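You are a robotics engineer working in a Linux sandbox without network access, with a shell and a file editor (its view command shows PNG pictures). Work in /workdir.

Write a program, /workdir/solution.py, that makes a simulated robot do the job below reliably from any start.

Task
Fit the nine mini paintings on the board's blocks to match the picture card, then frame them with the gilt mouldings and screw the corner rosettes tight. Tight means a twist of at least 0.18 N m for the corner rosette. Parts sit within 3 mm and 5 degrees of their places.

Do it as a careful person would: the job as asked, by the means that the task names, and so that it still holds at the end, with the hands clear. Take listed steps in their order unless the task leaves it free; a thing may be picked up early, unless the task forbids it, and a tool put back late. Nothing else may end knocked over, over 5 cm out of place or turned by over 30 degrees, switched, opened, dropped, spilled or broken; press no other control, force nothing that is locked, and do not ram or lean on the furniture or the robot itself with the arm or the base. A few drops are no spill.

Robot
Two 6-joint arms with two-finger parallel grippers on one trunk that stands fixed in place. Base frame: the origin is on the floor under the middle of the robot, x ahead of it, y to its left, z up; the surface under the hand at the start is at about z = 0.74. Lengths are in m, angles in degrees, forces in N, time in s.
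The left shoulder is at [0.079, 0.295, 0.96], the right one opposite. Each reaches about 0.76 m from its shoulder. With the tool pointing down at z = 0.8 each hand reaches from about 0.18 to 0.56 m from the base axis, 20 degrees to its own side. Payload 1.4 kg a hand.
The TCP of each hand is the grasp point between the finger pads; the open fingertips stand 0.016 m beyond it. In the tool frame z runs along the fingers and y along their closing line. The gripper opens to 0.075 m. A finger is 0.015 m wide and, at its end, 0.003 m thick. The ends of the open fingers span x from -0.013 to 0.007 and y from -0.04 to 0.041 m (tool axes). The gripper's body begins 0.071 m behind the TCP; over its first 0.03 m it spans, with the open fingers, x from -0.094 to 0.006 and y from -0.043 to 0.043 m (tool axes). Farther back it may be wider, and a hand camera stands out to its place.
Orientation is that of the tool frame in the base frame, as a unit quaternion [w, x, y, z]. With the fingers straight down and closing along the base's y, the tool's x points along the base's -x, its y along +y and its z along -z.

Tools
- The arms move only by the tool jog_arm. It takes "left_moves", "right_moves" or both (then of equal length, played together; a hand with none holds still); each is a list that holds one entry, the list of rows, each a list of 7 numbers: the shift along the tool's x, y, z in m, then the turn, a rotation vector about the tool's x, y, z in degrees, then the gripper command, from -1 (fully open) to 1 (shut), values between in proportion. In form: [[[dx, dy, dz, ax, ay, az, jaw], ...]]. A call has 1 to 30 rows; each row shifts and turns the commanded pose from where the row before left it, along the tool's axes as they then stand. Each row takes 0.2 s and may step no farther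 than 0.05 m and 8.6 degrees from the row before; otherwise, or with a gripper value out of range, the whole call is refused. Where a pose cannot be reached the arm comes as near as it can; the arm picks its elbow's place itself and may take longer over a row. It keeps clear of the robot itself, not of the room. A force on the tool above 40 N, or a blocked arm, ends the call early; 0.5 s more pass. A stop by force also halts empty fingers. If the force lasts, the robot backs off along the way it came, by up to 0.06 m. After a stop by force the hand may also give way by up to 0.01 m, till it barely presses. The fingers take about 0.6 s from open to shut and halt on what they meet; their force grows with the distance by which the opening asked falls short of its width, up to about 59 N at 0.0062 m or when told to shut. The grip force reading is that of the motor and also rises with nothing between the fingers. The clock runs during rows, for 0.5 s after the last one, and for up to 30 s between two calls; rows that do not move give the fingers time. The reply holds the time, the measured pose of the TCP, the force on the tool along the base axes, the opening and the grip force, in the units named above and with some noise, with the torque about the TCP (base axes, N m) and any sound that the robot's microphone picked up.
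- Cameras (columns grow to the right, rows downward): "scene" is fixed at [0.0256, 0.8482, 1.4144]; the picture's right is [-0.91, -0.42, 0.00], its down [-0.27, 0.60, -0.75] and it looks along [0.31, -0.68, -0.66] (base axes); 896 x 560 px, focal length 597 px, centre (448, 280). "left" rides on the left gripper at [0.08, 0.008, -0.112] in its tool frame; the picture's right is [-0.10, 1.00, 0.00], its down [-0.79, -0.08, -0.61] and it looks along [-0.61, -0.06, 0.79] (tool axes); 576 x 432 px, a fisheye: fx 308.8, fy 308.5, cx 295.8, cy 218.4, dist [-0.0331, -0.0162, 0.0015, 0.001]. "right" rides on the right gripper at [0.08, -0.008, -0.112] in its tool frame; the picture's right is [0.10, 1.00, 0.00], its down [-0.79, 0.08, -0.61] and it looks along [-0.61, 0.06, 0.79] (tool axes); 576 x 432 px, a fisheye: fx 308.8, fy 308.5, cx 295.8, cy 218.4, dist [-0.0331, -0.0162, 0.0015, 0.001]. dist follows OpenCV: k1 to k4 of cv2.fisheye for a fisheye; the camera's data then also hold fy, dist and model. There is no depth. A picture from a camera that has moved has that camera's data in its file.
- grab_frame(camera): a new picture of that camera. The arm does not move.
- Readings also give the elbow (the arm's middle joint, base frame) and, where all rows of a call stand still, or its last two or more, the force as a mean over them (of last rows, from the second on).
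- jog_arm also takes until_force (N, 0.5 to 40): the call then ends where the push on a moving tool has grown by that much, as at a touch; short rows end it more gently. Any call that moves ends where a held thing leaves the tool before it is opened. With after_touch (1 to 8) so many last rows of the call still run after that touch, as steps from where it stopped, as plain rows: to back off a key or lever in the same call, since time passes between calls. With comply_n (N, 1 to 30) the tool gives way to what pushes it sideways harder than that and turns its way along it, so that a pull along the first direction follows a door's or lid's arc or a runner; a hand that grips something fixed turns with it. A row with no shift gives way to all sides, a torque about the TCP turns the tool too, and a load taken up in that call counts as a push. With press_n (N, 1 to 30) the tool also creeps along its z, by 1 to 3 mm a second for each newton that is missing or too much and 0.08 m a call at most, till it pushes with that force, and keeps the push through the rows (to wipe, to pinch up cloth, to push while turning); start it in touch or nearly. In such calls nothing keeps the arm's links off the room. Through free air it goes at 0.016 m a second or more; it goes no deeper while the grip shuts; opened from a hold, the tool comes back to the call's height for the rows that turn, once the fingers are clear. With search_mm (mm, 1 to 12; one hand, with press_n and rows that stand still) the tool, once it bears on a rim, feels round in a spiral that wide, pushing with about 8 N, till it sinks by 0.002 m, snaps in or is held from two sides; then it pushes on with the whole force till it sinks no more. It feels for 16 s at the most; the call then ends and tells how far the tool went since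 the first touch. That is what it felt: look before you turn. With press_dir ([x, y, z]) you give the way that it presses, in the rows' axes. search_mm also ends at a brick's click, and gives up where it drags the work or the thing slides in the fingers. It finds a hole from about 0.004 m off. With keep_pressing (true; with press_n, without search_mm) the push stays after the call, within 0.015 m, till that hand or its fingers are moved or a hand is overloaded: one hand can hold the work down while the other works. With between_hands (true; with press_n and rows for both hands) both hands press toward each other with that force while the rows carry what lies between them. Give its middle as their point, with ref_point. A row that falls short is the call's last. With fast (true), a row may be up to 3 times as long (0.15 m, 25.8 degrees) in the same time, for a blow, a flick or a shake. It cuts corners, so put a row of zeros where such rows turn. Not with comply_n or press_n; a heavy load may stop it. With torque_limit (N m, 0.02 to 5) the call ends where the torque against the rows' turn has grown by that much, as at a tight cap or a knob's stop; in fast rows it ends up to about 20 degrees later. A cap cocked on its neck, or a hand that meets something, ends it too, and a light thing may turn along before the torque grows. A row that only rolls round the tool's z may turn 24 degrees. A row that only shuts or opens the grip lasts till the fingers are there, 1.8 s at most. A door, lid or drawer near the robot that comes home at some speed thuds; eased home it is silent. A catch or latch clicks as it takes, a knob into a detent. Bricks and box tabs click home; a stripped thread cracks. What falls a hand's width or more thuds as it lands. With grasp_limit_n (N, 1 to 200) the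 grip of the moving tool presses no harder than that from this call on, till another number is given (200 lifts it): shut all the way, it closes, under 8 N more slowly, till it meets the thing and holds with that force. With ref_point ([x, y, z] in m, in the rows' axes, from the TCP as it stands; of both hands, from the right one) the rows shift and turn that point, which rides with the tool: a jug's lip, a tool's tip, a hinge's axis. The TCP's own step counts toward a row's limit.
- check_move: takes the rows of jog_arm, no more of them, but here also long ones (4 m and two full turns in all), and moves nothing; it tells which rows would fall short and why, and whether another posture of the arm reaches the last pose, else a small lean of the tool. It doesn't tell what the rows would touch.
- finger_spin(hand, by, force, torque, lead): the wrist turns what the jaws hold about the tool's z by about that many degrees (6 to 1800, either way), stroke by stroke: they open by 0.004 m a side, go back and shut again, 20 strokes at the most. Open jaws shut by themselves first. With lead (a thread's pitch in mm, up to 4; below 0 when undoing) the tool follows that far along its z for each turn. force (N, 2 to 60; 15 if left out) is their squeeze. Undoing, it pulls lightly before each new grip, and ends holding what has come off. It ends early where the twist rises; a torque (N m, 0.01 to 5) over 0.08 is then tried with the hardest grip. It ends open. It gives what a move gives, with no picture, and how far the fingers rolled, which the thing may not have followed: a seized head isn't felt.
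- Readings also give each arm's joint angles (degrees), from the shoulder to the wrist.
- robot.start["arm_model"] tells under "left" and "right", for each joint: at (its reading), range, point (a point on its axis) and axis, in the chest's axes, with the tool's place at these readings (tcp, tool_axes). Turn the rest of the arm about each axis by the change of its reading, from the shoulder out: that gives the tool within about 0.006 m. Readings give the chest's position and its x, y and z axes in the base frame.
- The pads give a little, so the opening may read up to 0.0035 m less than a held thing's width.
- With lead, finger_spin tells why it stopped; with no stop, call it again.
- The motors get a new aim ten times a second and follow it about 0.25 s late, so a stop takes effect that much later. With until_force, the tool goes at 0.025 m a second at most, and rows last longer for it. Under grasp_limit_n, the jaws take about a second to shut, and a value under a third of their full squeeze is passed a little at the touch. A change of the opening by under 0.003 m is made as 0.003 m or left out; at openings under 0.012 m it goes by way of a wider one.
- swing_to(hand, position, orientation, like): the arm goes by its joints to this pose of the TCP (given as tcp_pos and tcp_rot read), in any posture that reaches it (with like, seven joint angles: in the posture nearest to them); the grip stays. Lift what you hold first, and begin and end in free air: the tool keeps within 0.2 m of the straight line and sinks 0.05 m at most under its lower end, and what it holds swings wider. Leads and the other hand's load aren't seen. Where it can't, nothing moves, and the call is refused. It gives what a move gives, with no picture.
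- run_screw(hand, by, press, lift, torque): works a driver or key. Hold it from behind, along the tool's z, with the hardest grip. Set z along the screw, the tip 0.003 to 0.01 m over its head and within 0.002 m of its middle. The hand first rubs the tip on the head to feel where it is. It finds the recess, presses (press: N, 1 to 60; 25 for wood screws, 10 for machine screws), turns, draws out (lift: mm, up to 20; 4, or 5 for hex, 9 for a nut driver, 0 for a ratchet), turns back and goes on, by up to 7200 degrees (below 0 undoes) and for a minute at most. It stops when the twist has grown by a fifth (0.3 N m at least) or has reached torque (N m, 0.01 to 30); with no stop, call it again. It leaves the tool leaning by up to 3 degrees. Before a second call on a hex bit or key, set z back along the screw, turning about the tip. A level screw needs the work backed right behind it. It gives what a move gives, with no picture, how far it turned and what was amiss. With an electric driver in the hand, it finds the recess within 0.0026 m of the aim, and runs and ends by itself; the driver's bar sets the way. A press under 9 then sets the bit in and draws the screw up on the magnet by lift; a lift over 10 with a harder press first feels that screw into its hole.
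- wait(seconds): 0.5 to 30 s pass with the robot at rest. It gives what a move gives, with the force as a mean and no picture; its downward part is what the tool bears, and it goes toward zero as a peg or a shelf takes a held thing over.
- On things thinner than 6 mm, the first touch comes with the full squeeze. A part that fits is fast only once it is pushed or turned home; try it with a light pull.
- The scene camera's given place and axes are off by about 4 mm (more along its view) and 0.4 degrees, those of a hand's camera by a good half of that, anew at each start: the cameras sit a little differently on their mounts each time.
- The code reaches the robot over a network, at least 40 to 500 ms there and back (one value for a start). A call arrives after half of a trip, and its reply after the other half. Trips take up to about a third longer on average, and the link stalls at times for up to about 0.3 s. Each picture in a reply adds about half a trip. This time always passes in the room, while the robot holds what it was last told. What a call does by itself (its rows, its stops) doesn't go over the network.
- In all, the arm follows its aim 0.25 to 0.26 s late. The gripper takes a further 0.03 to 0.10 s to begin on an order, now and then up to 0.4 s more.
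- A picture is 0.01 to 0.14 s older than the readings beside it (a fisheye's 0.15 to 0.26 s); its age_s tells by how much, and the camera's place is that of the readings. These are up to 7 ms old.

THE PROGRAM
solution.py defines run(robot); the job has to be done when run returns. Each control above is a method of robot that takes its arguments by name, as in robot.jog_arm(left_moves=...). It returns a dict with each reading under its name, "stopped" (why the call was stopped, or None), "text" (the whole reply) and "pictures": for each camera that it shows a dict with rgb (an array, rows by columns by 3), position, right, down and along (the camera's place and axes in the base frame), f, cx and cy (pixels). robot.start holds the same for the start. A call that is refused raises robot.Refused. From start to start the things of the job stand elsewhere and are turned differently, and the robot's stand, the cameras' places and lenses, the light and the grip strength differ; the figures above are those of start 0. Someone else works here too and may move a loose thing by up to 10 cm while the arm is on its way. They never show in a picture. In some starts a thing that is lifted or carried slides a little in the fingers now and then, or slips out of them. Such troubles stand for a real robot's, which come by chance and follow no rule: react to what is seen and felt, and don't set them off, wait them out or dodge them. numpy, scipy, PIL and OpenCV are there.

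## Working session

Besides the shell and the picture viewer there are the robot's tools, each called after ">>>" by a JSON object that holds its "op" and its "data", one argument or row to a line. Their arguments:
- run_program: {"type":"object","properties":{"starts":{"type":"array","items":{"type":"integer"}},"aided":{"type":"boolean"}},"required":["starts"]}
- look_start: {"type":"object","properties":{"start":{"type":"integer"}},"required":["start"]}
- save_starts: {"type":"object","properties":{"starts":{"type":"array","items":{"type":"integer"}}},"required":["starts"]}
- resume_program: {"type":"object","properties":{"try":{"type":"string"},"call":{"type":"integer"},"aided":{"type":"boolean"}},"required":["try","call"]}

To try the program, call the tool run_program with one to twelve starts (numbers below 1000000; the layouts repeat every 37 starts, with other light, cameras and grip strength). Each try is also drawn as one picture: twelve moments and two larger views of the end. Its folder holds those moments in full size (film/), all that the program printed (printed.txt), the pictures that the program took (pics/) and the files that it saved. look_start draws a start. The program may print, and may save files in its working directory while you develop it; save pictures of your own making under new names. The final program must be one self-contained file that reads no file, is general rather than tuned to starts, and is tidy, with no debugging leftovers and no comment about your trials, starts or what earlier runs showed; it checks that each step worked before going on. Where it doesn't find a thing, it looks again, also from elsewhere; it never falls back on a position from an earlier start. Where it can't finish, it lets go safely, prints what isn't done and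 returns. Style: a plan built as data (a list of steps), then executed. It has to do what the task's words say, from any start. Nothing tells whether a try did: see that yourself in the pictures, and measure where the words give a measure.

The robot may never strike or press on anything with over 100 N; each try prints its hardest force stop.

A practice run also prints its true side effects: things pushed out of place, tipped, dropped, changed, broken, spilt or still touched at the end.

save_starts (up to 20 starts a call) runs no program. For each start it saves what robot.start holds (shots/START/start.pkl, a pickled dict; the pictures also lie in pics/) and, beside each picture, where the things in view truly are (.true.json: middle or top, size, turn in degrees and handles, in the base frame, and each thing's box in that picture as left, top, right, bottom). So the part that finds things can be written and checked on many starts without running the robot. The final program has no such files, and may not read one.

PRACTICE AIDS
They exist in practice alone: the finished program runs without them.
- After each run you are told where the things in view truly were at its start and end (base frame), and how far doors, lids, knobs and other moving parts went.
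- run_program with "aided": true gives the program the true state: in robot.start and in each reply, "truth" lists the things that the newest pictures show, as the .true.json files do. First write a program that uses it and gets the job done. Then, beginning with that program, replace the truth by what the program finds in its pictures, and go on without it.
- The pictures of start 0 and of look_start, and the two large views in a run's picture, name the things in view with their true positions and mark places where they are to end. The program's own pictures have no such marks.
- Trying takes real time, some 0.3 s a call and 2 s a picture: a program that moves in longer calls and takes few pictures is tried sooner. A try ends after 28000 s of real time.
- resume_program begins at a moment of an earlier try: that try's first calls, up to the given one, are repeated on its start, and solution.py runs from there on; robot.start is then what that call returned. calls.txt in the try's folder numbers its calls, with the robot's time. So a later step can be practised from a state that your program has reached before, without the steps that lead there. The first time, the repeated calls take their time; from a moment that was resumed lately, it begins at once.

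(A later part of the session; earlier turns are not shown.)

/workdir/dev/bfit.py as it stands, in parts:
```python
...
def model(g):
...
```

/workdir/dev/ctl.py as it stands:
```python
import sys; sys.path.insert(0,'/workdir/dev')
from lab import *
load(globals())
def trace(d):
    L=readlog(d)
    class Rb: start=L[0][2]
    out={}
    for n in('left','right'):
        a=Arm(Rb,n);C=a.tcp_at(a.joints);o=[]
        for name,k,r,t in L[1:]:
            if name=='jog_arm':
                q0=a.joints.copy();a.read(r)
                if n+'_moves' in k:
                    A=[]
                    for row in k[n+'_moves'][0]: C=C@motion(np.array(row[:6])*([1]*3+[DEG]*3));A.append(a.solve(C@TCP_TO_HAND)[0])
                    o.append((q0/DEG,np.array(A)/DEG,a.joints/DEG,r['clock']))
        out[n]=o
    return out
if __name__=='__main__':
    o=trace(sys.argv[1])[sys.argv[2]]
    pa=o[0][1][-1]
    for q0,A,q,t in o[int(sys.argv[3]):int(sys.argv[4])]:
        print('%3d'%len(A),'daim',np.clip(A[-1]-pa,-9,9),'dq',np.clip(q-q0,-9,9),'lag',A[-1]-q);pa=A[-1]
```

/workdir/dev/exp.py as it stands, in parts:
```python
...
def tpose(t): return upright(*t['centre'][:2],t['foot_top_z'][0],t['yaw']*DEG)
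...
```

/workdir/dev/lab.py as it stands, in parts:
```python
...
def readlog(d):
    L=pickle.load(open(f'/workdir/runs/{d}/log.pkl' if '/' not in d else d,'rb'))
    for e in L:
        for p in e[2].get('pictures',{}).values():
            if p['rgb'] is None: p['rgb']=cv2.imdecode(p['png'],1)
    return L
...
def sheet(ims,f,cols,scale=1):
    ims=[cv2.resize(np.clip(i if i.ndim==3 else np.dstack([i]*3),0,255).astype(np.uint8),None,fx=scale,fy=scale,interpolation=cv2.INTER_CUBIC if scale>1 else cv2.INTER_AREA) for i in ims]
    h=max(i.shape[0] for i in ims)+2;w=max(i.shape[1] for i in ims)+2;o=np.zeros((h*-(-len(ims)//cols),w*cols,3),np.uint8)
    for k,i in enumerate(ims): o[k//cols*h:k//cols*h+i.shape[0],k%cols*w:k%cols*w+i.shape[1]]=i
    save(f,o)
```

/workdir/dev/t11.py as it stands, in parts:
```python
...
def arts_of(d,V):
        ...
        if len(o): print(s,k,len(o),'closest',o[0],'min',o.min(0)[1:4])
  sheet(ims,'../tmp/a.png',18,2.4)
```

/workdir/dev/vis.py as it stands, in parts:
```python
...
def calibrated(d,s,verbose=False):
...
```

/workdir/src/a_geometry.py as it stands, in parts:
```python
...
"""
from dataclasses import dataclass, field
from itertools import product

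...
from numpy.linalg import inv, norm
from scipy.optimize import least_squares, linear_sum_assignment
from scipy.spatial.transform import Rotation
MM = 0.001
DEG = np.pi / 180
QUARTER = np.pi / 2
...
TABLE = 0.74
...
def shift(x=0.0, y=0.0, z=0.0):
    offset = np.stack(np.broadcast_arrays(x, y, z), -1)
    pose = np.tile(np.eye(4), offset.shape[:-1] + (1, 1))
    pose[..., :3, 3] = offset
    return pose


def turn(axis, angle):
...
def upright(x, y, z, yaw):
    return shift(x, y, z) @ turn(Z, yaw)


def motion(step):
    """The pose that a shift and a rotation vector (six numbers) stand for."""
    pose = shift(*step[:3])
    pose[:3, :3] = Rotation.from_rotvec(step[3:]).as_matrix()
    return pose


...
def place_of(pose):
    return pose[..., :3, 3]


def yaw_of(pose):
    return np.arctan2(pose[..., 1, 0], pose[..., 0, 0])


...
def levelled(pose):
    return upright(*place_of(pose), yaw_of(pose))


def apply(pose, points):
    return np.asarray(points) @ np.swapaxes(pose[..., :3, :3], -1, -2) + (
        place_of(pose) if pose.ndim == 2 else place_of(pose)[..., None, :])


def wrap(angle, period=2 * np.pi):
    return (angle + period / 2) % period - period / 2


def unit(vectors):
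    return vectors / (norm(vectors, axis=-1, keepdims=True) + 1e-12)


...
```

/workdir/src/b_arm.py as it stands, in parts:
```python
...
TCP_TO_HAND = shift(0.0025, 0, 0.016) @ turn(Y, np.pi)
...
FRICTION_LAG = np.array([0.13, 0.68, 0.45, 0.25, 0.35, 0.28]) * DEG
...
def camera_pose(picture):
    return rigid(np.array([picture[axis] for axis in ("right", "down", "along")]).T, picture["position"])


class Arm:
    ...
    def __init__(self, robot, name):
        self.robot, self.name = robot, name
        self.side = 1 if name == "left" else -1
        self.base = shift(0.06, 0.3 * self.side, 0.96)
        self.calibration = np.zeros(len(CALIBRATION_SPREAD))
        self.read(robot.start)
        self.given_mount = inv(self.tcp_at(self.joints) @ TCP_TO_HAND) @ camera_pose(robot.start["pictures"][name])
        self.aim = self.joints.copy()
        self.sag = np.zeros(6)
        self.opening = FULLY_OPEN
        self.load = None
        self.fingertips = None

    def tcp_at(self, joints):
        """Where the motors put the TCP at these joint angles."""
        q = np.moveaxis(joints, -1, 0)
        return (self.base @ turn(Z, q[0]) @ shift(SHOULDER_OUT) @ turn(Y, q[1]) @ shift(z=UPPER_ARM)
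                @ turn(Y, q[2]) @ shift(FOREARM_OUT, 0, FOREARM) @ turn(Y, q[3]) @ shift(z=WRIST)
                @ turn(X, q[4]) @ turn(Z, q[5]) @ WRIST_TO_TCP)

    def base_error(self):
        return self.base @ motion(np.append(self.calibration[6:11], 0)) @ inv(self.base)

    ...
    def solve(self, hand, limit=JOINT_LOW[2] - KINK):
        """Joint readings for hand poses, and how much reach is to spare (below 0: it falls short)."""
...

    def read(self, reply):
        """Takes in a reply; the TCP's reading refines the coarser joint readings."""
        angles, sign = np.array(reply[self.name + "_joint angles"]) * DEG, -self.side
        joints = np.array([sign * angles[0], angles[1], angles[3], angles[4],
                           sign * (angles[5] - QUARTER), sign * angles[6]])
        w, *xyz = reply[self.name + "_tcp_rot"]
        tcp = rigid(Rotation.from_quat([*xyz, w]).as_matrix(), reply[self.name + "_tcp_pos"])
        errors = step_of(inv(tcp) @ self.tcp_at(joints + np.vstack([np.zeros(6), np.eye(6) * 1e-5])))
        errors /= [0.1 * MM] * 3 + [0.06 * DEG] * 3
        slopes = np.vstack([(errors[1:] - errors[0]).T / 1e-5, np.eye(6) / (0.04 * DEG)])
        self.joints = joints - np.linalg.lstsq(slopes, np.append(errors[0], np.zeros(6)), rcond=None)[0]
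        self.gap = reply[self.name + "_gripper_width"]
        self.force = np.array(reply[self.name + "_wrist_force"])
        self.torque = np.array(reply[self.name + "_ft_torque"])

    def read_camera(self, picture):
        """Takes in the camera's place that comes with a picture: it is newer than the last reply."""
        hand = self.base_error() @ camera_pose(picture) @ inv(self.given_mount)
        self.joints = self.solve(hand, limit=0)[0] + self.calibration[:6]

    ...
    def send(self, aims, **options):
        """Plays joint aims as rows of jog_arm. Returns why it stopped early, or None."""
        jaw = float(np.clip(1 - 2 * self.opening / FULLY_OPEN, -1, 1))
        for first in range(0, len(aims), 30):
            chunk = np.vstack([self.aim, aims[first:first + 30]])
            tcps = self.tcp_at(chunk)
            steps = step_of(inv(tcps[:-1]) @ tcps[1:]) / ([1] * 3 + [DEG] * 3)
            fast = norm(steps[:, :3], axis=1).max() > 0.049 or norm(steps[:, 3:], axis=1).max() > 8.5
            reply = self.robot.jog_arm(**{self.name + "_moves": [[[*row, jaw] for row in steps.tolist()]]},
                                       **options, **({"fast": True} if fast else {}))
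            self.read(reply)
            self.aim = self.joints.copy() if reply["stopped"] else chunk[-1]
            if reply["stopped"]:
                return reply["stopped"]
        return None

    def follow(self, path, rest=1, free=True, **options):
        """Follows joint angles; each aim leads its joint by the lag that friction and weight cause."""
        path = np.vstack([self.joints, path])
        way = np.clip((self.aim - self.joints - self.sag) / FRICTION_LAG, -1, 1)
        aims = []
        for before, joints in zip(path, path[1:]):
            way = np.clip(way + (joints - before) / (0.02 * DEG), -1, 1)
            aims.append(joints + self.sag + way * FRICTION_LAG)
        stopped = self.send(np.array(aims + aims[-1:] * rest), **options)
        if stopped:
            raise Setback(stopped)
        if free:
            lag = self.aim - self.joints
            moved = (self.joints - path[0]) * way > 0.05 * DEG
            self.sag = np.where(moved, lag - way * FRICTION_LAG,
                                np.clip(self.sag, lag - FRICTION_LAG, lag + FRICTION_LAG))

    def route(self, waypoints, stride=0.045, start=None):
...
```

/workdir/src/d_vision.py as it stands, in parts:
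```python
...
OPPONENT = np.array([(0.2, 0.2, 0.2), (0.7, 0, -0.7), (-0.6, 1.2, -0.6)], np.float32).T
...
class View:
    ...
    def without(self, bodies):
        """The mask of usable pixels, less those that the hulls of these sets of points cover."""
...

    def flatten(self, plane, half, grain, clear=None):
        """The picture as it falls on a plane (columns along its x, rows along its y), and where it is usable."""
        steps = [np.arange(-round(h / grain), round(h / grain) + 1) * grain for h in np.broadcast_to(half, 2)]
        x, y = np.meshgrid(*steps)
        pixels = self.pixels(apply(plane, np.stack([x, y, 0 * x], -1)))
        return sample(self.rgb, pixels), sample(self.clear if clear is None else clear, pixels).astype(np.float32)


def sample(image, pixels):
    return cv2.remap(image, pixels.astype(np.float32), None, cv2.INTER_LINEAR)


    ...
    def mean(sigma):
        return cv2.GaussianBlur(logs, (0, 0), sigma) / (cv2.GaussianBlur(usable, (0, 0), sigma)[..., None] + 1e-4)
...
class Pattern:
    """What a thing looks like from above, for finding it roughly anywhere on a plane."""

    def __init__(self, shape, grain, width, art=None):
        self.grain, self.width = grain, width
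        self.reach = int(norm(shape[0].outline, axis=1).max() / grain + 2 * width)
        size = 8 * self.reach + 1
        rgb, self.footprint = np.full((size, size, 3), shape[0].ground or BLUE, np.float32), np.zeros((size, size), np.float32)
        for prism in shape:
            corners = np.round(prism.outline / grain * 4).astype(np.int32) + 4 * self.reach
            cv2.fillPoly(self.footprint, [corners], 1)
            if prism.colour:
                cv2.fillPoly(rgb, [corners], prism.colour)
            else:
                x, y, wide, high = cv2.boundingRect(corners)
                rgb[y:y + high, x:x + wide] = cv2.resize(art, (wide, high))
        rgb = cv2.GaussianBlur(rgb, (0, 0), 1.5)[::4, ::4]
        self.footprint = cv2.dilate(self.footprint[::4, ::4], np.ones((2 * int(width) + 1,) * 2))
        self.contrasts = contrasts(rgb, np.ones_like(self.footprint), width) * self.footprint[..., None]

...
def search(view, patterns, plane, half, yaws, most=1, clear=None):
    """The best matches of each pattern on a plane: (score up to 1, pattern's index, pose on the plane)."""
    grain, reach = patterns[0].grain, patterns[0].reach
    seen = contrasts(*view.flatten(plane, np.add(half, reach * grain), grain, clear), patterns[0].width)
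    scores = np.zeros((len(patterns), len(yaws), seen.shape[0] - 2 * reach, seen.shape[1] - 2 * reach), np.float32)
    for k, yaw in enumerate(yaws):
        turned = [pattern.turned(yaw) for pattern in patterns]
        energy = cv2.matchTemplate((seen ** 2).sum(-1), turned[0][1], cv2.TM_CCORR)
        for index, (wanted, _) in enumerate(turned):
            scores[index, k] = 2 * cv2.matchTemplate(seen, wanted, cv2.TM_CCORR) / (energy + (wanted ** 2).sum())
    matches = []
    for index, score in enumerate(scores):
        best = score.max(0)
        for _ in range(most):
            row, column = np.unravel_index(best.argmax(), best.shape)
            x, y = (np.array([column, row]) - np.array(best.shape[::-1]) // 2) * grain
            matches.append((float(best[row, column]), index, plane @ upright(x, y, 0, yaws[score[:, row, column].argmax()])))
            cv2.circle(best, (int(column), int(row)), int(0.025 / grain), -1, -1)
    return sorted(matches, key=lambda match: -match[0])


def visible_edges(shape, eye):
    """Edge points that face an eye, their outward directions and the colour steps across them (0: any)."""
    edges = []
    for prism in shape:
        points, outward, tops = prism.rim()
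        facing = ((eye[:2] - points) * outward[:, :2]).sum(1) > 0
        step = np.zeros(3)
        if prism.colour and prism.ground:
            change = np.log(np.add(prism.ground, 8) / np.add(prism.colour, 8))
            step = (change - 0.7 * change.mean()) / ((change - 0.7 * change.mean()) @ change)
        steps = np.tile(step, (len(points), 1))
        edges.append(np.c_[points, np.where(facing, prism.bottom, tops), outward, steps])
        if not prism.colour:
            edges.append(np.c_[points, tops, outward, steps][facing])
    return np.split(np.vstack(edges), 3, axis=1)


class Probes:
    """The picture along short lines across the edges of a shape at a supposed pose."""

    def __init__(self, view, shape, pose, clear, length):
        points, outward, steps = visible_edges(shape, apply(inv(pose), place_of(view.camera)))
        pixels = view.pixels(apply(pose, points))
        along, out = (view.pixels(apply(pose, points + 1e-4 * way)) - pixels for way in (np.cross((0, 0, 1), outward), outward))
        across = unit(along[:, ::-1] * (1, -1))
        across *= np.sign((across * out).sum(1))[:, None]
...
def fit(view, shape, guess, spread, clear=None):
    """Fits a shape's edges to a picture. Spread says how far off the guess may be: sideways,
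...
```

View /workdir/tmp/a.png

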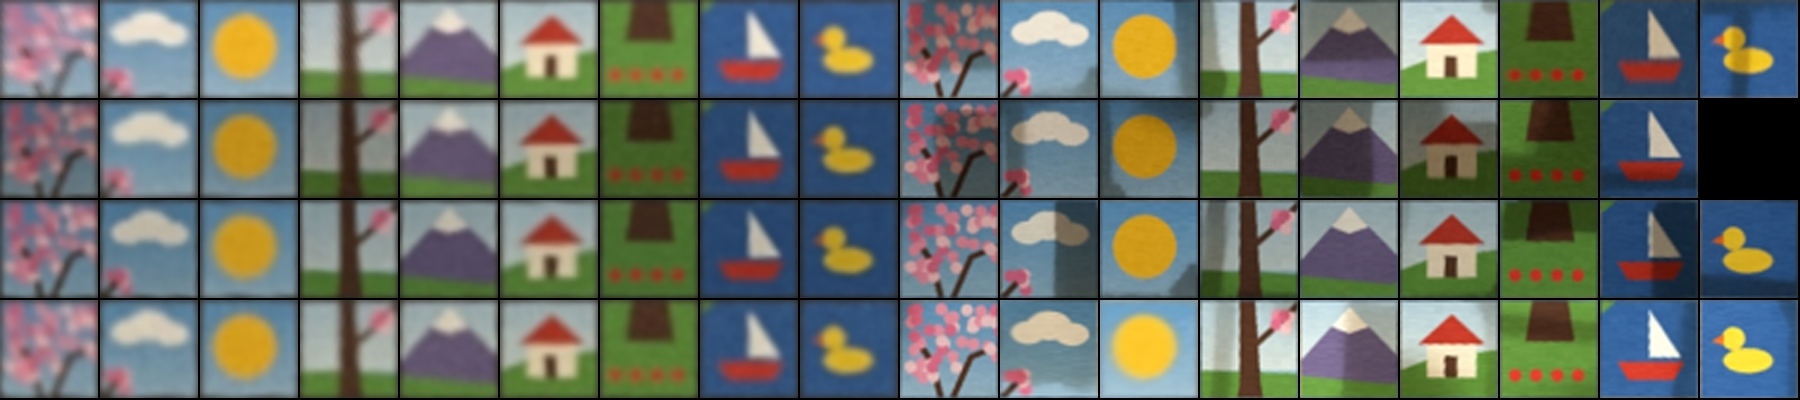

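```bash
cd /workdir/dev
python3 - <<'E'
from ctl import *
L=readlog('016_start1');print([k for k in L[31][2] if not k.startswith(('left_','right_'))],L[31][2]['stopped'])
o=trace('016_start1')['right']
for q0,A,q,t in o[12:]: print(t,len(A),'lag',A[-1]-q)
L=readlog('016_start22')
for i,(n,k,r,t) in enumerate(L[1:],1):
    if n=='jog_arm' and i>26: print(i,r['clock'],len(k['right_moves'][0]),k.get('fast'),r['right_gripper_width'],r['right_gripper_force'],[ (x,r[x]) for x in r if 'mean' in x and 'right' in x], [x for x in r if not x.startswith(('left','right','chest','clock','text','stopped','truth','pictures'))])
E
```

```text
['stopped', 'text', 'clock', 'right hand out of reach, approached as far as the arm can', "right joints allow a turn about the tool's z of", 'chest position', 'chest axes', 'truth', 'pictures'] None
40.2 7 lag [-0.   -1.11  0.34  0.03 -0.39  0.21]
49.6 14 lag [ 0.09  0.44  0.14 -0.28 -0.32 -0.15]
51.5 3 lag [ 0.05  0.6  -0.11 -0.2   0.15  0.08]
52.6 6 lag [-0.24  4.56  0.61 -5.35 -0.71 -0.84]
53.5 2 lag [ -0.41   8.53   1.31 -10.49  -0.94  -1.2 ]
54.6 2 lag [ -0.58  12.5    2.02 -15.63  -1.17  -1.55]
56.2 2 lag [ -0.63  12.51   2.05 -15.71  -1.15  -1.57]
57.5 3 lag [ -0.62   9.09   3.48 -14.35  -1.19  -1.24]
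60.9 13 lag [  0.71   5.51   4.88 -11.17   0.72  -0.41]
62.9 4 lag [  1.1    3.78   5.76 -10.97   0.91  -0.18]
64.2 2 lag [  1.16   3.92   5.63 -11.08   0.95  -0.06]
65.4 2 lag [  1.14   5.23   4.6  -11.07   0.98  -0.03]
66.5 2 lag [  0.99   3.96   4.92 -10.8    0.98   0.  ]
69.0 6 lag [  1.03   5.62   4.85 -11.08   0.96  -0.03]
71.4 5 lag [  1.09   5.56   4.44 -11.36   0.95   0.02]
73.8 5 lag [  1.03   5.96   4.17 -11.11   0.96   0.04]
77.0 9 lag [  1.01   4.49   4.55 -11.06   0.49   0.56]
79.7 7 lag [  0.9    4.09   4.71 -10.69   0.97   0.19]
28 45.4 13 True 0.0461 0.0 [('right_mean force', [-0.28, -0.06, 0.55])] []
30 47.0 3 None 0.0461 0.1 [] []
31 48.8 6 None 0.0461 0.1 [('right_mean force', [0.03, 0.08, 1.83])] []
32 49.9 2 None 0.0461 0.0 [] []
33 51.0 2 None 0.0461 0.1 [] []
34 52.7 2 None 0.0307 56.3 [('right_mean force', [-0.07, 0.1, 2.79])] []
35 54.1 4 None 0.0307 56.2 [] []
36 57.4 13 None 0.0307 56.0 [('right_mean force', [-0.06, -0.45, -0.07])] []
38 59.3 4 None 0.0307 55.7 [] []
39 60.3 2 None 0.0307 56.0 [] []
40 61.4 2 None 0.0307 55.8 [] []
42 63.4 5 None 0.0307 55.4 [('right_mean force', [-0.54, -0.53, -0.28])] []
44 65.4 5 None 0.0307 55.6 [('right_mean force', [-0.74, -1.62, 1.2])] []
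46 67.5 5 None 0.0307 55.9 [('right_mean force', [0.05, 1.01, 6.24])] []
48 70.3 9 True 0.0307 55.7 [('right_mean force', [0.91, 0.49, 3.84])] []
50 72.6 6 None 0.0307 55.7 [('right_mean force', [0.49, 0.6, -4.62])] []
```

```bash
cd /workdir && cat > src/c_shapes.py <<'E'
# --------------------------------------------------------------------------------------- shapes
# Each thing's frame lies under its middle, with z up. A shape is a list of upright prisms.

BLUE, WOOD, DARK, BLOCK = (105, 135, 165), (175, 120, 70), (62, 52, 45), (225, 165, 100)
GOLD, RED, WHITE, GREY = (165, 120, 42), (150, 30, 35), (225, 215, 195), (130, 135, 140)
BOARD_HALF, BOARD_TOP, MAT_HALF, MAT_TOP = 0.127, 0.012, 0.1025, 0.0159
BLOCK_HALF, BLOCK_TOP, BLOCK_PITCH = 0.0144, 0.0228, 0.066
STUD_OUT, STUD_RADIUS, STUD_TOP = 0.1147, 0.0025, 0.0335
TILE_HALF, TILE_PITCH = 0.027, 0.071
CELLS = list(product((1, 0, -1), repeat=2))


@dataclass
class Prism:
    """An outline (counter-clockwise) between two heights, in a colour on a ground.
    Without a ground the colour is a picture, and the edges may show as any step of colour."""
    outline: np.ndarray
    bottom: float
    top: object
    colour: object
    ground: object
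    spacing: float = 4 * MM

    @cached_property
    def rim(self):
        """Points along the outline, the outward direction at each, and the height of the top there."""
        points, outward, tops = [], [], []
        ends = np.roll(self.outline, -1, 0)
        for start, end, top in zip(self.outline, ends, np.broadcast_to(self.top, len(ends))):
            count = max(1, round(norm(end - start) / self.spacing))
            inset = (count > 4) * np.linspace(0.3, -0.3, count)
            points.extend(start + (end - start) * ((np.arange(count) + 0.5 + inset) / count)[:, None])
            outward.extend([unit(end - start) @ [[0, -1, 0], [1, 0, 0]]] * count)
            tops.extend([top] * count)
        return np.array(points), np.array(outward), np.array(tops)

    @cached_property
    def hull(self):
        points = np.vstack([self.outline, self.rim[0][::3]])
        return np.vstack([np.c_[points, np.full(len(points), z)] for z in (self.bottom, np.max(self.top))])

    def covers(self, points, margin=0.0):
        """Whether these points (x, y) lie within the outline, widened by a margin."""
        outward = unit(np.roll(self.outline, -1, 0) - self.outline) @ [[0, -1], [1, 0]]
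        return (points @ outward.T < (self.outline * outward).sum(1) + margin).all(-1)

    def moved(self, pose):
        return replace(self, outline=self.outline @ pose[:2, :2].T + pose[:2, 3],
                       bottom=self.bottom + pose[2, 3], top=np.add(self.top, pose[2, 3]))


def box(half_x, half_y=None, x=0.0, y=0.0):
    return np.array([(1, 1), (-1, 1), (-1, -1), (1, -1)]) * (half_x, half_y or half_x) + (x, y)


def disc(radius, sides):
    angles = np.arange(sides) * 2 * np.pi / sides
    return np.c_[np.cos(angles), np.sin(angles)] * radius


def painting_shape(art):
    return [Prism(box(0.0251), 0, 0.012, art, None, 2 * MM)]


BOARD = [Prism(box(BOARD_HALF), 0.003, BOARD_TOP, WOOD, BLUE, 7 * MM),
         Prism(box(MAT_HALF), 0.0128, MAT_TOP, DARK, WOOD, 6 * MM),
         *(Prism(box(BLOCK_HALF, None, i * BLOCK_PITCH, j * BLOCK_PITCH), BLOCK_TOP, BLOCK_TOP, BLOCK, DARK)
           for i, j in CELLS)]
STUDS = [Prism(box(STUD_RADIUS, None, x, y), BOARD_TOP, STUD_TOP, GREY, WOOD) for x, y in box(STUD_OUT)]
MOULDING_SHAPE = [Prism(np.array([(126.5, 11.9), (-126.5, 11.9), (-102.7, -11.9), (102.7, -11.9)]) * MM,
                        0, (0.013, 0.0125, 0.012, 0.0125), GOLD, BLUE, 3 * MM)]
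ROSETTE_SHAPE = [Prism(disc(0.016, 48), 0, 0.0093, GOLD, BLUE), Prism(disc(0.0049, 16), 0.0116, 0.012, RED, GOLD)]
CARD = [Prism(box(0.1365), 0, 0, GOLD, WHITE, 10 * MM), Prism(box(0.1106), 0, 0, DARK, GOLD, 8 * MM),
        *(Prism(box(TILE_HALF, None, i * TILE_PITCH, j * TILE_PITCH), 0, 0, GREY, DARK, 8 * MM) for i, j in CELLS)]
CARD_SHEET = np.c_[box(0.215, 0.154, 0.06), np.zeros(4)]
CARD_STAND = turn(X, 60 * DEG) @ shift(0, 0.153)
FINGERTIP = np.array([(0, 38.0), (7, 35.7), (12, 42.7), (0, 40.5)]) * MM
FINGERTIPS = [Prism(outline, 0, 0, (45, 42, 40), GREY, 0.7 * MM) for outline in (FINGERTIP, FINGERTIP[::-1] * (1, -1))]
FINGERTIP_PLANE = shift(-0.0035) @ turn(Y, -QUARTER)


@dataclass(eq=False)
class Kind:
    """A kind of part: its width between the fingers, how far above its foot the fingertips hold it,
    and how the hand may stand to it (degrees)."""
    name: str
    width: float
    depth: float
    headings: range
    round: bool = False


PAINTING = Kind("painting", 0.05, 3 * MM, range(0, 360, 90))
MOULDING = Kind("moulding", 0.024, 6 * MM, range(0, 360, 180))
ROSETTE = Kind("rosette", 0.032, 2.5 * MM, range(0, 360, 15), round=True)


def finger_points(gap, side):
    """Points whose hull hides as much of a hand camera's picture as one finger does."""
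    return np.array([(-0.0035, 0, 0), (0.0035, 0, 0), (-0.0035, 0.003, 0), (0.0035, 0.003, 0), (-0.003, 0.02, 0.055),
                     (0.004, 0, 0.072), (0.004, 0.033, 0.071), (0.06, 0, 0.072), (0.06, 0.025, 0.072)]
                    ) * (1, side, 1) + (0, side * gap / 2, 0)


def palm_points(gap):
    half = max(0.045, gap / 2 + 0.022)
    return np.array(list(product((0.004, 0.096), (-half, half), (0.072, 0.125))))


def hand_cloud(gap):
    """Points all over the fingers, the gripper's body and the camera, in the hand's frame."""
    tip = np.array([(-3.5, 0, 0), (3.5, 0, 0), (-3.5, 3, 0), (3.5, 3, 0)]) * MM
    root = np.array([(4, 0, 72), (60, 0, 72), (-3, 28, 72), (75, 25, 72)]) * MM
    finger = np.vstack([tip + (root - tip) * share for share in (0, 0.07, 0.15, 0.25, 0.4, 0.6, 0.8, 1)]) + (0, gap / 2, 0)
    body = list(product((0.004, 0.05, 0.096), (-0.06, 0, 0.06), (0.072, 0.1, 0.125)))
    camera = np.vstack([np.eye(3), -np.eye(3)]) * 0.016 + (-0.0775, 0, 0.128)
    return np.vstack([finger, finger * (1, -1, 1), body, camera, [(-0.03, 0, 0.125), (0.13, 0, 0.2)]])
E
python3 - <<'E'
s=open('/workdir/src/a_geometry.py').read()
s=s.replace("from dataclasses import dataclass, field\n","from dataclasses import dataclass, replace\nfrom functools import cached_property\n")
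s=s.replace("from scipy.optimize import least_squares, linear_sum_assignment","from scipy.optimize import least_squares")
s=s.replace('''def motion(step):''','''def stance(x, y, z, heading, tilt):
    """A hand's pose: its heading, and its tilt back toward its camera, in degrees."""
    return upright(x, y, z, np.multiply(heading, DEG)) @ turn(Y, np.multiply(tilt, -DEG))


def motion(step):''')
open('/workdir/src/a_geometry.py','w').write(s)

s=open('/workdir/src/d_vision.py').read()
s=s.replace('''    def flatten(self''','''    def shows(self, points, hands=None):
        """Whether these points are in plain sight, or would be with the hand in other poses."""
        pixels = self.pixels(points if hands is None else apply(self.hand @ inv(hands), points))
        return sample(self.clear, pixels.reshape(-1, len(points), 2)).reshape(pixels.shape[:-1]) > 0

    def flatten(self''')
s=s.replace('''            if prism.colour:
                cv2.fillPoly(rgb, [corners], prism.colour)
            else:
                x, y, wide, high = cv2.boundingRect(corners)
                rgb[y:y + high, x:x + wide] = cv2.resize(art, (wide, high))
''','''            if prism.ground:
                cv2.fillPoly(rgb, [corners], prism.colour)
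            else:
                warp = cv2.getAffineTransform(np.float32(box(0.5, None, 0.5, 0.5)[:3] * (len(prism.colour) - 1)), np.float32(corners[:3]))
                cv2.warpAffine(prism.colour, warp, (size, size), rgb, borderMode=cv2.BORDER_TRANSPARENT)
''').replace('''def __init__(self, shape, grain, width, art=None):
        self.grain, self.width = grain, width
''','''def __init__(self, shape, grain, width):
        self.outline, self.grain, self.width = shape[0].outline, grain, width
''')
s=s.replace('''            matches.append((float(best[row, column]), index, plane @ upright(x, y, 0, yaws[score[:, row, column].argmax()])))
            cv2.circle(best, (int(column), int(row)), int(0.025 / grain), -1, -1)
''','''            pose = upright(x, y, 0, yaws[score[:, row, column].argmax()])
            matches.append((float(best[row, column]), index, plane @ pose))
            taken = 1.8 * patterns[index].outline @ pose[:2, :2].T / grain + (column, row)
            cv2.fillPoly(best, [np.round(taken).astype(np.int32)], -1)
''')
i=s.index('def visible_edges');j=s.index('class Probes')
s=s[:i]+'''def visible_edges(shape, eye):
    """Edge points that an eye sees, their outward directions and the colour steps across them (0: any)."""
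    edges = []
    for index, prism in enumerate(shape):
        points, outward, tops = prism.rim
        facing = ((eye[:2] - points) * outward[:, :2]).sum(1) > 0
        step = np.zeros(3)
        if prism.ground:
            change = np.log(np.add(prism.ground, 8) / np.add(prism.colour, 8))
            step = (change - 0.7 * change.mean()) / ((change - 0.7 * change.mean()) @ change)
        marks = np.tile([*step, index], (len(points), 1))
        edges.append(np.c_[points, np.where(facing, prism.bottom, tops), outward, marks])
        if not prism.ground:
            edges.append(np.c_[points, tops, outward, marks][facing])
    edges = np.vstack(edges)
    for index, prism in enumerate(shape):
        below = np.flatnonzero((edges[:, 2] < np.min(prism.top) - 0.5 * MM) & (edges[:, 9] != index) & (prism.bottom < prism.top).all())
        points = edges[below, :3]
        through = points + (eye - points) * ((np.min(prism.top) - points[:, 2:]) / (eye[2] - points[:, 2:]))
        edges = np.delete(edges, below[prism.covers(np.linspace(points, through, 3)[..., :2], 1.5 * MM).any(0)], 0)
    return np.split(edges[:, :9], 3, axis=1)


'''.replace("(prism.bottom < prism.top).all()","np.less(prism.bottom, prism.top).all()")+s[j:]
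s+='''

def likeness(view, pose, arts):
    """How like each artwork (rows) a painting's face is, turned by each number of quarters (columns)."""
    def features(rgb):
        logs = cv2.GaussianBlur(np.log(rgb[3:-3, 3:-3] + 8) @ OPPONENT, (0, 0), 1.2)[seen]
        return unit((logs - logs.mean(0)).ravel())
    face, usable = view.flatten(pose @ shift(z=0.012), 0.025, 0.05 / (len(arts[0]) - 1))
    seen = usable[3:-3, 3:-3] > 0
    if seen.mean() < 0.6:
        return np.zeros((len(arts), 4))
    return np.array([[features(np.rot90(art, -quarters)) for quarters in range(4)] for art in arts]) @ features(face)
'''
open('/workdir/src/d_vision.py','w').write(s)

s=open('/workdir/src/b_arm.py').read()
s=s.replace('''    def read(self, reply):''','''    def meets_body(self, hands, points):
        """Whether these points of the hand come too near the robot's platform or the arm's own column."""
        nominal = self.tcp_at(self.solve(hands)[0]) @ TCP_TO_HAND
        x, y, z = np.moveaxis(np.concatenate([apply(nominal, points), apply(hands, points) + (0.01, 0, 0.01)], -2), -1, 0)
        return ((x < 0.176) & (abs(y) < 0.46) & (z < 0.875) | (np.hypot(x - 0.06, abs(y) - 0.3) < 0.085)).any(-1)

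    def read(self, reply):''')
s=s.replace('''            self.aim = self.joints.copy() if reply["stopped"] else chunk[-1]
            if reply["stopped"]:
                return reply["stopped"]
''','''            stopped = reply["stopped"] or next((key for key in reply if "out of reach" in key), None)
            self.aim = self.joints.copy() if stopped else chunk[-1]
            if stopped:
                return stopped
''')
s=s.replace('''            self.sag = np.where(moved, lag - way * FRICTION_LAG,
                                np.clip(self.sag, lag - FRICTION_LAG, lag + FRICTION_LAG))
''','''            sag = np.where(moved, 0.4 * self.sag + 0.6 * (lag - way * FRICTION_LAG), self.sag)
            self.sag = np.clip(np.clip(sag, lag - FRICTION_LAG, lag + FRICTION_LAG), -2.5 * DEG, 2.5 * DEG)
''')
s=s.replace('''        self.read(robot.start)
''','''        self.read(robot.start)
        self.picture = robot.start["pictures"][name]
''').replace('camera_pose(robot.start["pictures"][name])','camera_pose(self.picture)')
s=s.replace('''        hand = self.base_error() @ camera_pose(picture) @ inv(self.given_mount)
''','''        self.picture = picture
        hand = self.base_error() @ camera_pose(picture) @ inv(self.given_mount)
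''')
open('/workdir/src/b_arm.py','w').write(s)
E
cat > src/f_scene.py <<'E'
# ---------------------------------------------------------------------------------------- scene

GRAIN = 2 * MM
GRID_X, GRID_Y = np.meshgrid(np.arange(550) * GRAIN, np.arange(-450, 451) * GRAIN)


@dataclass(eq=False)
class Part:
    """A loose part. Once it is fitted, its place is a pose in the board's frame."""
    kind: Kind
    shape: list
    pose: np.ndarray = None
    place: np.ndarray = None

    @property
    def hull(self):
        return apply(self.pose, self.shape[0].hull)

    @cached_property
    def pattern(self):
        return Pattern(self.shape, 2 * MM if self.kind.round else 2.5 * MM, 3)

    @property
    def yaws(self):
        """The turns in which to search for it."""
        return {PAINTING: np.arange(0, 360, 15), MOULDING: np.arange(0, 180, 4), ROSETTE: np.zeros(1)}[self.kind] * DEG


def cells_of(points):
    """The columns and rows of the scene's maps at which points lie."""
    cells = np.round(points[..., :2] / GRAIN).astype(np.int32) + np.int32([0, len(GRID_X) // 2])
    return np.clip(cells, 0, np.int32(GRID_X.shape[::-1]) - 1)


def at(chart, points):
    cells = cells_of(points)
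    return chart[cells[..., 1], cells[..., 0]]


def paint(chart, points, value):
    return cv2.fillConvexPoly(chart, cv2.convexHull(cells_of(points)), float(value))


def widened(chart, by):
    size = 2 * round(by / GRAIN) + 1
    return cv2.dilate(chart, cv2.getStructuringElement(cv2.MORPH_ELLIPSE, (size, size)))


def sight_card(view, guess=None):
    """The fit of the framed picture on the card, or None."""
    if guess is None:
        pattern = Pattern(CARD, 4 * MM, 3)
        planes = [upright(x, 0, TABLE, yaw * DEG - QUARTER) @ CARD_STAND for x in np.arange(0.5, 0.9, 0.025) for yaw in (-9, 0, 9)]
        guess = max((search(view, [pattern], plane, (0.45, 0.02), [0])[0] for plane in planes), key=lambda match: match[0])[2]
    found = fit(view, CARD, guess, (6 * MM, 12 * MM, 4 * DEG, 2 * DEG))
    found = fit(view, CARD, found.pose, (3 * MM, 8 * MM, 2 * DEG, 1 * DEG))
    return found if found.count > 200 and found.support > 0.8 else None


class Scene:
    """What is known of the table: where the card, the board and the parts are."""

    def __init__(self):
        self.board = self.card = None
        self.paintings, self.parts = [], []
        self.off_table = np.zeros(GRID_X.shape, np.float32)
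        self.card_relief = np.zeros(GRID_X.shape, np.float32)

    def set_card(self, card):
        self.card = card
        foot = levelled(card @ shift(0, -0.154))
        across, behind, _ = np.moveaxis(apply(inv(foot), np.dstack([GRID_X, GRID_Y, 0 * GRID_X])), -1, 0)
        self.card_relief = (np.clip((behind + 0.008) * np.tan(60 * DEG), 0, 0.29) * (abs(across - 0.06) < 0.23)).astype(np.float32)

    def set_board(self, board):
        """Takes in a new pose of the board; what lies on it has gone along."""
        for part in self.parts:
            if self.on_board(part):
                part.pose = board @ inv(self.board) @ part.pose
        self.board = board

    def on_board(self, part):
        return part.pose is not None and bool(BOARD[0].covers(place_of(inv(self.board) @ part.pose)[:2]))

    def set_table(self, views):
        """Finds the table's top: the patch around the board that has the colour next to the board."""
        blueness, count = np.zeros((2,) + GRID_X.shape, np.float32)
        for view in views:
            pixels = view.pixels(np.dstack([GRID_X, GRID_Y, TABLE + 0 * GRID_X]))
            eye = place_of(view.camera)
            weight = sample(view.clear, pixels) * (np.hypot(GRID_X - eye[0], GRID_Y - eye[1]) < 0.6)
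            blueness += weight * (np.log(sample(view.rgb, pixels) + 8) @ np.float32([-1, 0, 1]))
            count += weight
        blueness /= count + 1e-6
        board = paint(np.zeros_like(count), apply(self.board, BOARD[0].hull), 1)
        usual = np.median(blueness[(widened(board, 0.06) > widened(board, 0.02)) & (count > 0)])
        blue = cv2.morphologyEx(np.uint8((blueness > usual - 0.18) & (count > 0)), cv2.MORPH_OPEN, np.ones((9, 9)))
        _, patches = cv2.connectedComponents(blue | np.uint8(widened(board, 0.03)))
        top = np.argwhere((patches == at(patches, place_of(self.board))) & (blue > 0))[:, ::-1]
        self.off_table = cv2.fillConvexPoly(np.ones_like(count), cv2.convexHull(top.astype(np.int32)), 0)

    def relief(self, without=()):
        """A map of how high things stand over the table."""
        bodies = [apply(self.board, prism.hull) for prism in BOARD + STUDS] if "board" not in without else []
        bodies += [part.hull for part in self.parts if part not in without and part.pose is not None]
        heights = np.zeros(GRID_X.shape, np.float32)
        for points in sorted(bodies, key=lambda points: points[:, 2].max()):
            paint(heights, points, points[:, 2].max() - TABLE)
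        return np.maximum(heights, self.card_relief)

    def hiding(self, view, without=()):
        """The usable pixels of a view, less those that known parts cover."""
        return view.without([part.hull for part in self.parts if part not in without and part.pose is not None])

    def board_shape(self):
        """The board with the parts that are fitted to it."""
        return BOARD + [prism.moved(levelled(inv(self.board) @ part.pose))
                        for part in self.parts if part.place is not None for prism in part.shape]

    def sight_board(self, view, spread=3 * MM, guess=None):
        """Measures the board anew in a view. Returns whether that worked."""
        clear, shape = self.hiding(view, [part for part in self.parts if part.place is not None]), self.board_shape()
        found = fit(view, shape, self.board if guess is None else guess, (spread, 3 * MM, 0.4 * DEG, spread * 5), clear)
        found = fit(view, shape, found.pose, (1.5 * MM, 2 * MM, 0.3 * DEG, 0.5 * DEG), clear)
        good = found.count >= 60 and found.support > 0.6
        if good:
            self.set_board(levelled(found.pose))
        return good

    def search_board(self, views):
        """Searches for the board around its last place."""
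        pattern = Pattern(self.board_shape(), 3 * MM, 4)
        matches = [(*search(view, [pattern], self.board @ shift(z=BLOCK_TOP), (0.14, 0.14), np.arange(-40, 41, 4) * DEG)[0], view)
                   for view in views]
        return any(self.sight_board(view, 5 * MM, pose @ shift(z=-BLOCK_TOP))
                   for score, _, pose, view in sorted(matches, key=lambda match: -match[0]) if score > 0.25)

    def sight(self, view, part, guess, spread=5 * MM, height=1.5 * MM, lean=0.3 * DEG):
        """Measures a part near a guess. Returns its fit if the picture bears it out, else None."""
        clear, twist = self.hiding(view, [other for other in self.parts if other is part or other.place is not None]), 1e-4
        if not part.kind.round:
            twist = spread / norm(part.shape[0].outline[0])
        found = fit(view, part.shape, guess, (spread, height, lean, twist), clear)
        found = fit(view, part.shape, found.pose, (1.5 * MM, height, lean, min(twist, 1 * DEG)), clear)
        if found.count < 40 or found.support < 0.65:
            return None
        if part.kind is PAINTING:
            scores = likeness(view, found.pose, [painting.shape[0].colour for painting in self.paintings])
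            index, quarters = np.unravel_index(scores.argmax(), scores.shape)
            found.pose = found.pose @ turn(Z, quarters * QUARTER)
            return found if self.paintings[index] is part and scores.max() > 0.6 else None
        if part.kind is MOULDING:
            other = fit(view, part.shape, found.pose @ turn(Z, np.pi), (3 * MM, height, lean, 0.3 * DEG), clear)
            found = max(found, other, key=lambda either: either.count)
            ends = apply(found.pose, [(x, y, 0.006) for x in (-0.115, 0.115) for y in (-0.008, 0.008)])
            return found if view.shows(ends).reshape(2, 2).all(1).any() else None
        return found

    def search_parts(self, views, parts, levels=(TABLE,)):
        """Searches views for parts whose place is not known; mouldings and rosettes are all alike."""
        for part in parts:
            part.pose = None
        for kind in (PAINTING, MOULDING, ROSETTE):
            wanted = [part for part in parts if part.kind is kind]
            models, matches = wanted if kind is PAINTING else wanted[:1], []
            for view, level in product(views if wanted else [], levels):
                middle = place_of(view.camera) - 0.5 * (view.camera[2, 3] - TABLE) * view.hand[:3, 2] / view.hand[2, 2]
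                matches += [(*match, view) for match in search(
                    view, [model.pattern for model in models], shift(*middle[:2], level + 0.01), (0.28, 0.28),
                    models[0].yaws, 1 if kind is PAINTING else 5, self.hiding(view, self.fitted()))]
            for score, index, pose, view in sorted(matches, key=lambda match: -match[0]):
                part = next((part for part in (wanted[index:index + 1] if kind is PAINTING else wanted) if part.pose is None), None)
                if part and score > 0.3 and not self.taken(pose):
                    loose = len(levels) > 1
                    found = self.sight(view, part, pose @ shift(z=-0.01), 4 * MM, (1.5 + 6 * loose) * MM, (0.3 + 8 * loose) * DEG)
                    if found and not self.taken(found.pose):
                        part.pose = found.pose
        return [part for part in parts if part.pose is None]

    def fitted(self):
        return [part for part in self.parts if part.place is not None]

    def taken(self, pose):
        """Whether the card or a known loose part is at this spot already."""
        return at(self.card_relief, place_of(pose)) > 0.02 or any(
            part.shape[0].covers(place_of(inv(part.pose) @ pose)[:2], 6 * MM)
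            for part in self.parts if part.pose is not None and part.place is None)
E
sed -i 's/MOULDING\[0\].hull()/MOULDING_SHAPE[0].hull/' dev/*.py
cat > dev/t12.py <<'E'
from t11 import *
ims=[]
for d,s in RUNS:
    A,V,B=calibrated(d,s);arts,C=arts_of(d,V);th=readlog(d)[0][2]['truth']
    vs=[v for v in V if v.arm.name=='left'][:8]+[v for v in V if v.arm.name=='right'][:8]
    S=Scene();S.board=B;S.set_card(C);t0=time.time();S.set_table(vs);t1=time.time()
    S.paintings=[Part(PAINTING,painting_shape(a)) for a in arts];S.parts=S.paintings+[Part(MOULDING,MOULDING_SHAPE) for _ in range(4)]+[Part(ROSETTE,ROSETTE_SHAPE) for _ in range(4)]
    miss=S.search_parts(vs,S.parts);print(s,'missing',[p.kind.name for p in miss],round(t1-t0,1),round(time.time()-t1,1))
    o=[]
    for t in th[1:]:
        ps=[p for p in S.parts if p.kind.name in t['name'] and p.pose is not None];T=shift(*(place_of(B)-place_of(tpose(th[0])))[:2])@tpose(t)
        p=min(ps,key=lambda p:norm(place_of(p.pose)-place_of(T)));o.append('%d:%.0f/%.0f/%.0f'%(S.parts.index(p),norm(place_of(p.pose)-place_of(T))*1e3,(p.pose[2,3]-TABLE)*1e3,wrap(yaw_of(p.pose)-yaw_of(T)+(p.kind is MOULDING)*np.pi)/DEG*(not p.kind.round)))
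    print(' '.join(o))
    h=S.relief();ims.append(np.dstack([np.clip(h*7000,0,255),np.clip(h*7000,0,255),(1-S.off_table)*160]).transpose(1,0,2)[::-1,::-1])
sheet(ims,'../tmp/a.png',2,.8)
E
cd dev && python3 t12.py
```

```text
22 missing [] 1.4 87.0
0:8/-1/-7 1:4/1/-1 2:4/-1/-1 3:12/-0/-1 4:8/1/-1 5:6/2/-0 6:13/0/-1 7:5/0/-1 8:11/-1/-1 9:3/-2/-1 12:4/-1/-1 10:9/-2/-1 11:9/1/-1 14:8/0/-0 13:6/-0/0
32 missing [] 1.2 87.4
0:4/-0/-4 1:1/0/-1 2:2/1/0 3:1/1/-1 4:2/1/0 5:2/0/1 6:2/-0/1 7:1/1/-0 8:5/-1/0 12:2/-2/0 10:4/2/-0 9:2/-1/0 11:4/0/-0 14:1/-0/0 13:3/-1/-0
23 missing ['painting'] 1.1 84.7
0:2/-0/-0 1:4/0/0 8:99/0/-104 3:5/-1/1 4:6/-0/0 5:3/1/0 6:4/0/0 7:1/0/-0 8:5/0/1 12:6/-2/1 11:11/1/-180 9:4/-2/-0 10:6/-0/-0 15:7/-0/0 15:73/-0/0
12 missing [] 0.9 81.4
0:1/-0/-0 1:3/0/-0 2:3/0/-0 3:3/-1/-0 4:2/1/-0 5:1/-0/-0 6:3/-1/0 7:3/-0/1 8:1/-1/0 9:2/0/-0 11:14/-2/1 10:3/-3/-0 12:19/-2/1 14:1/-1/0 13:2/-1/0
```

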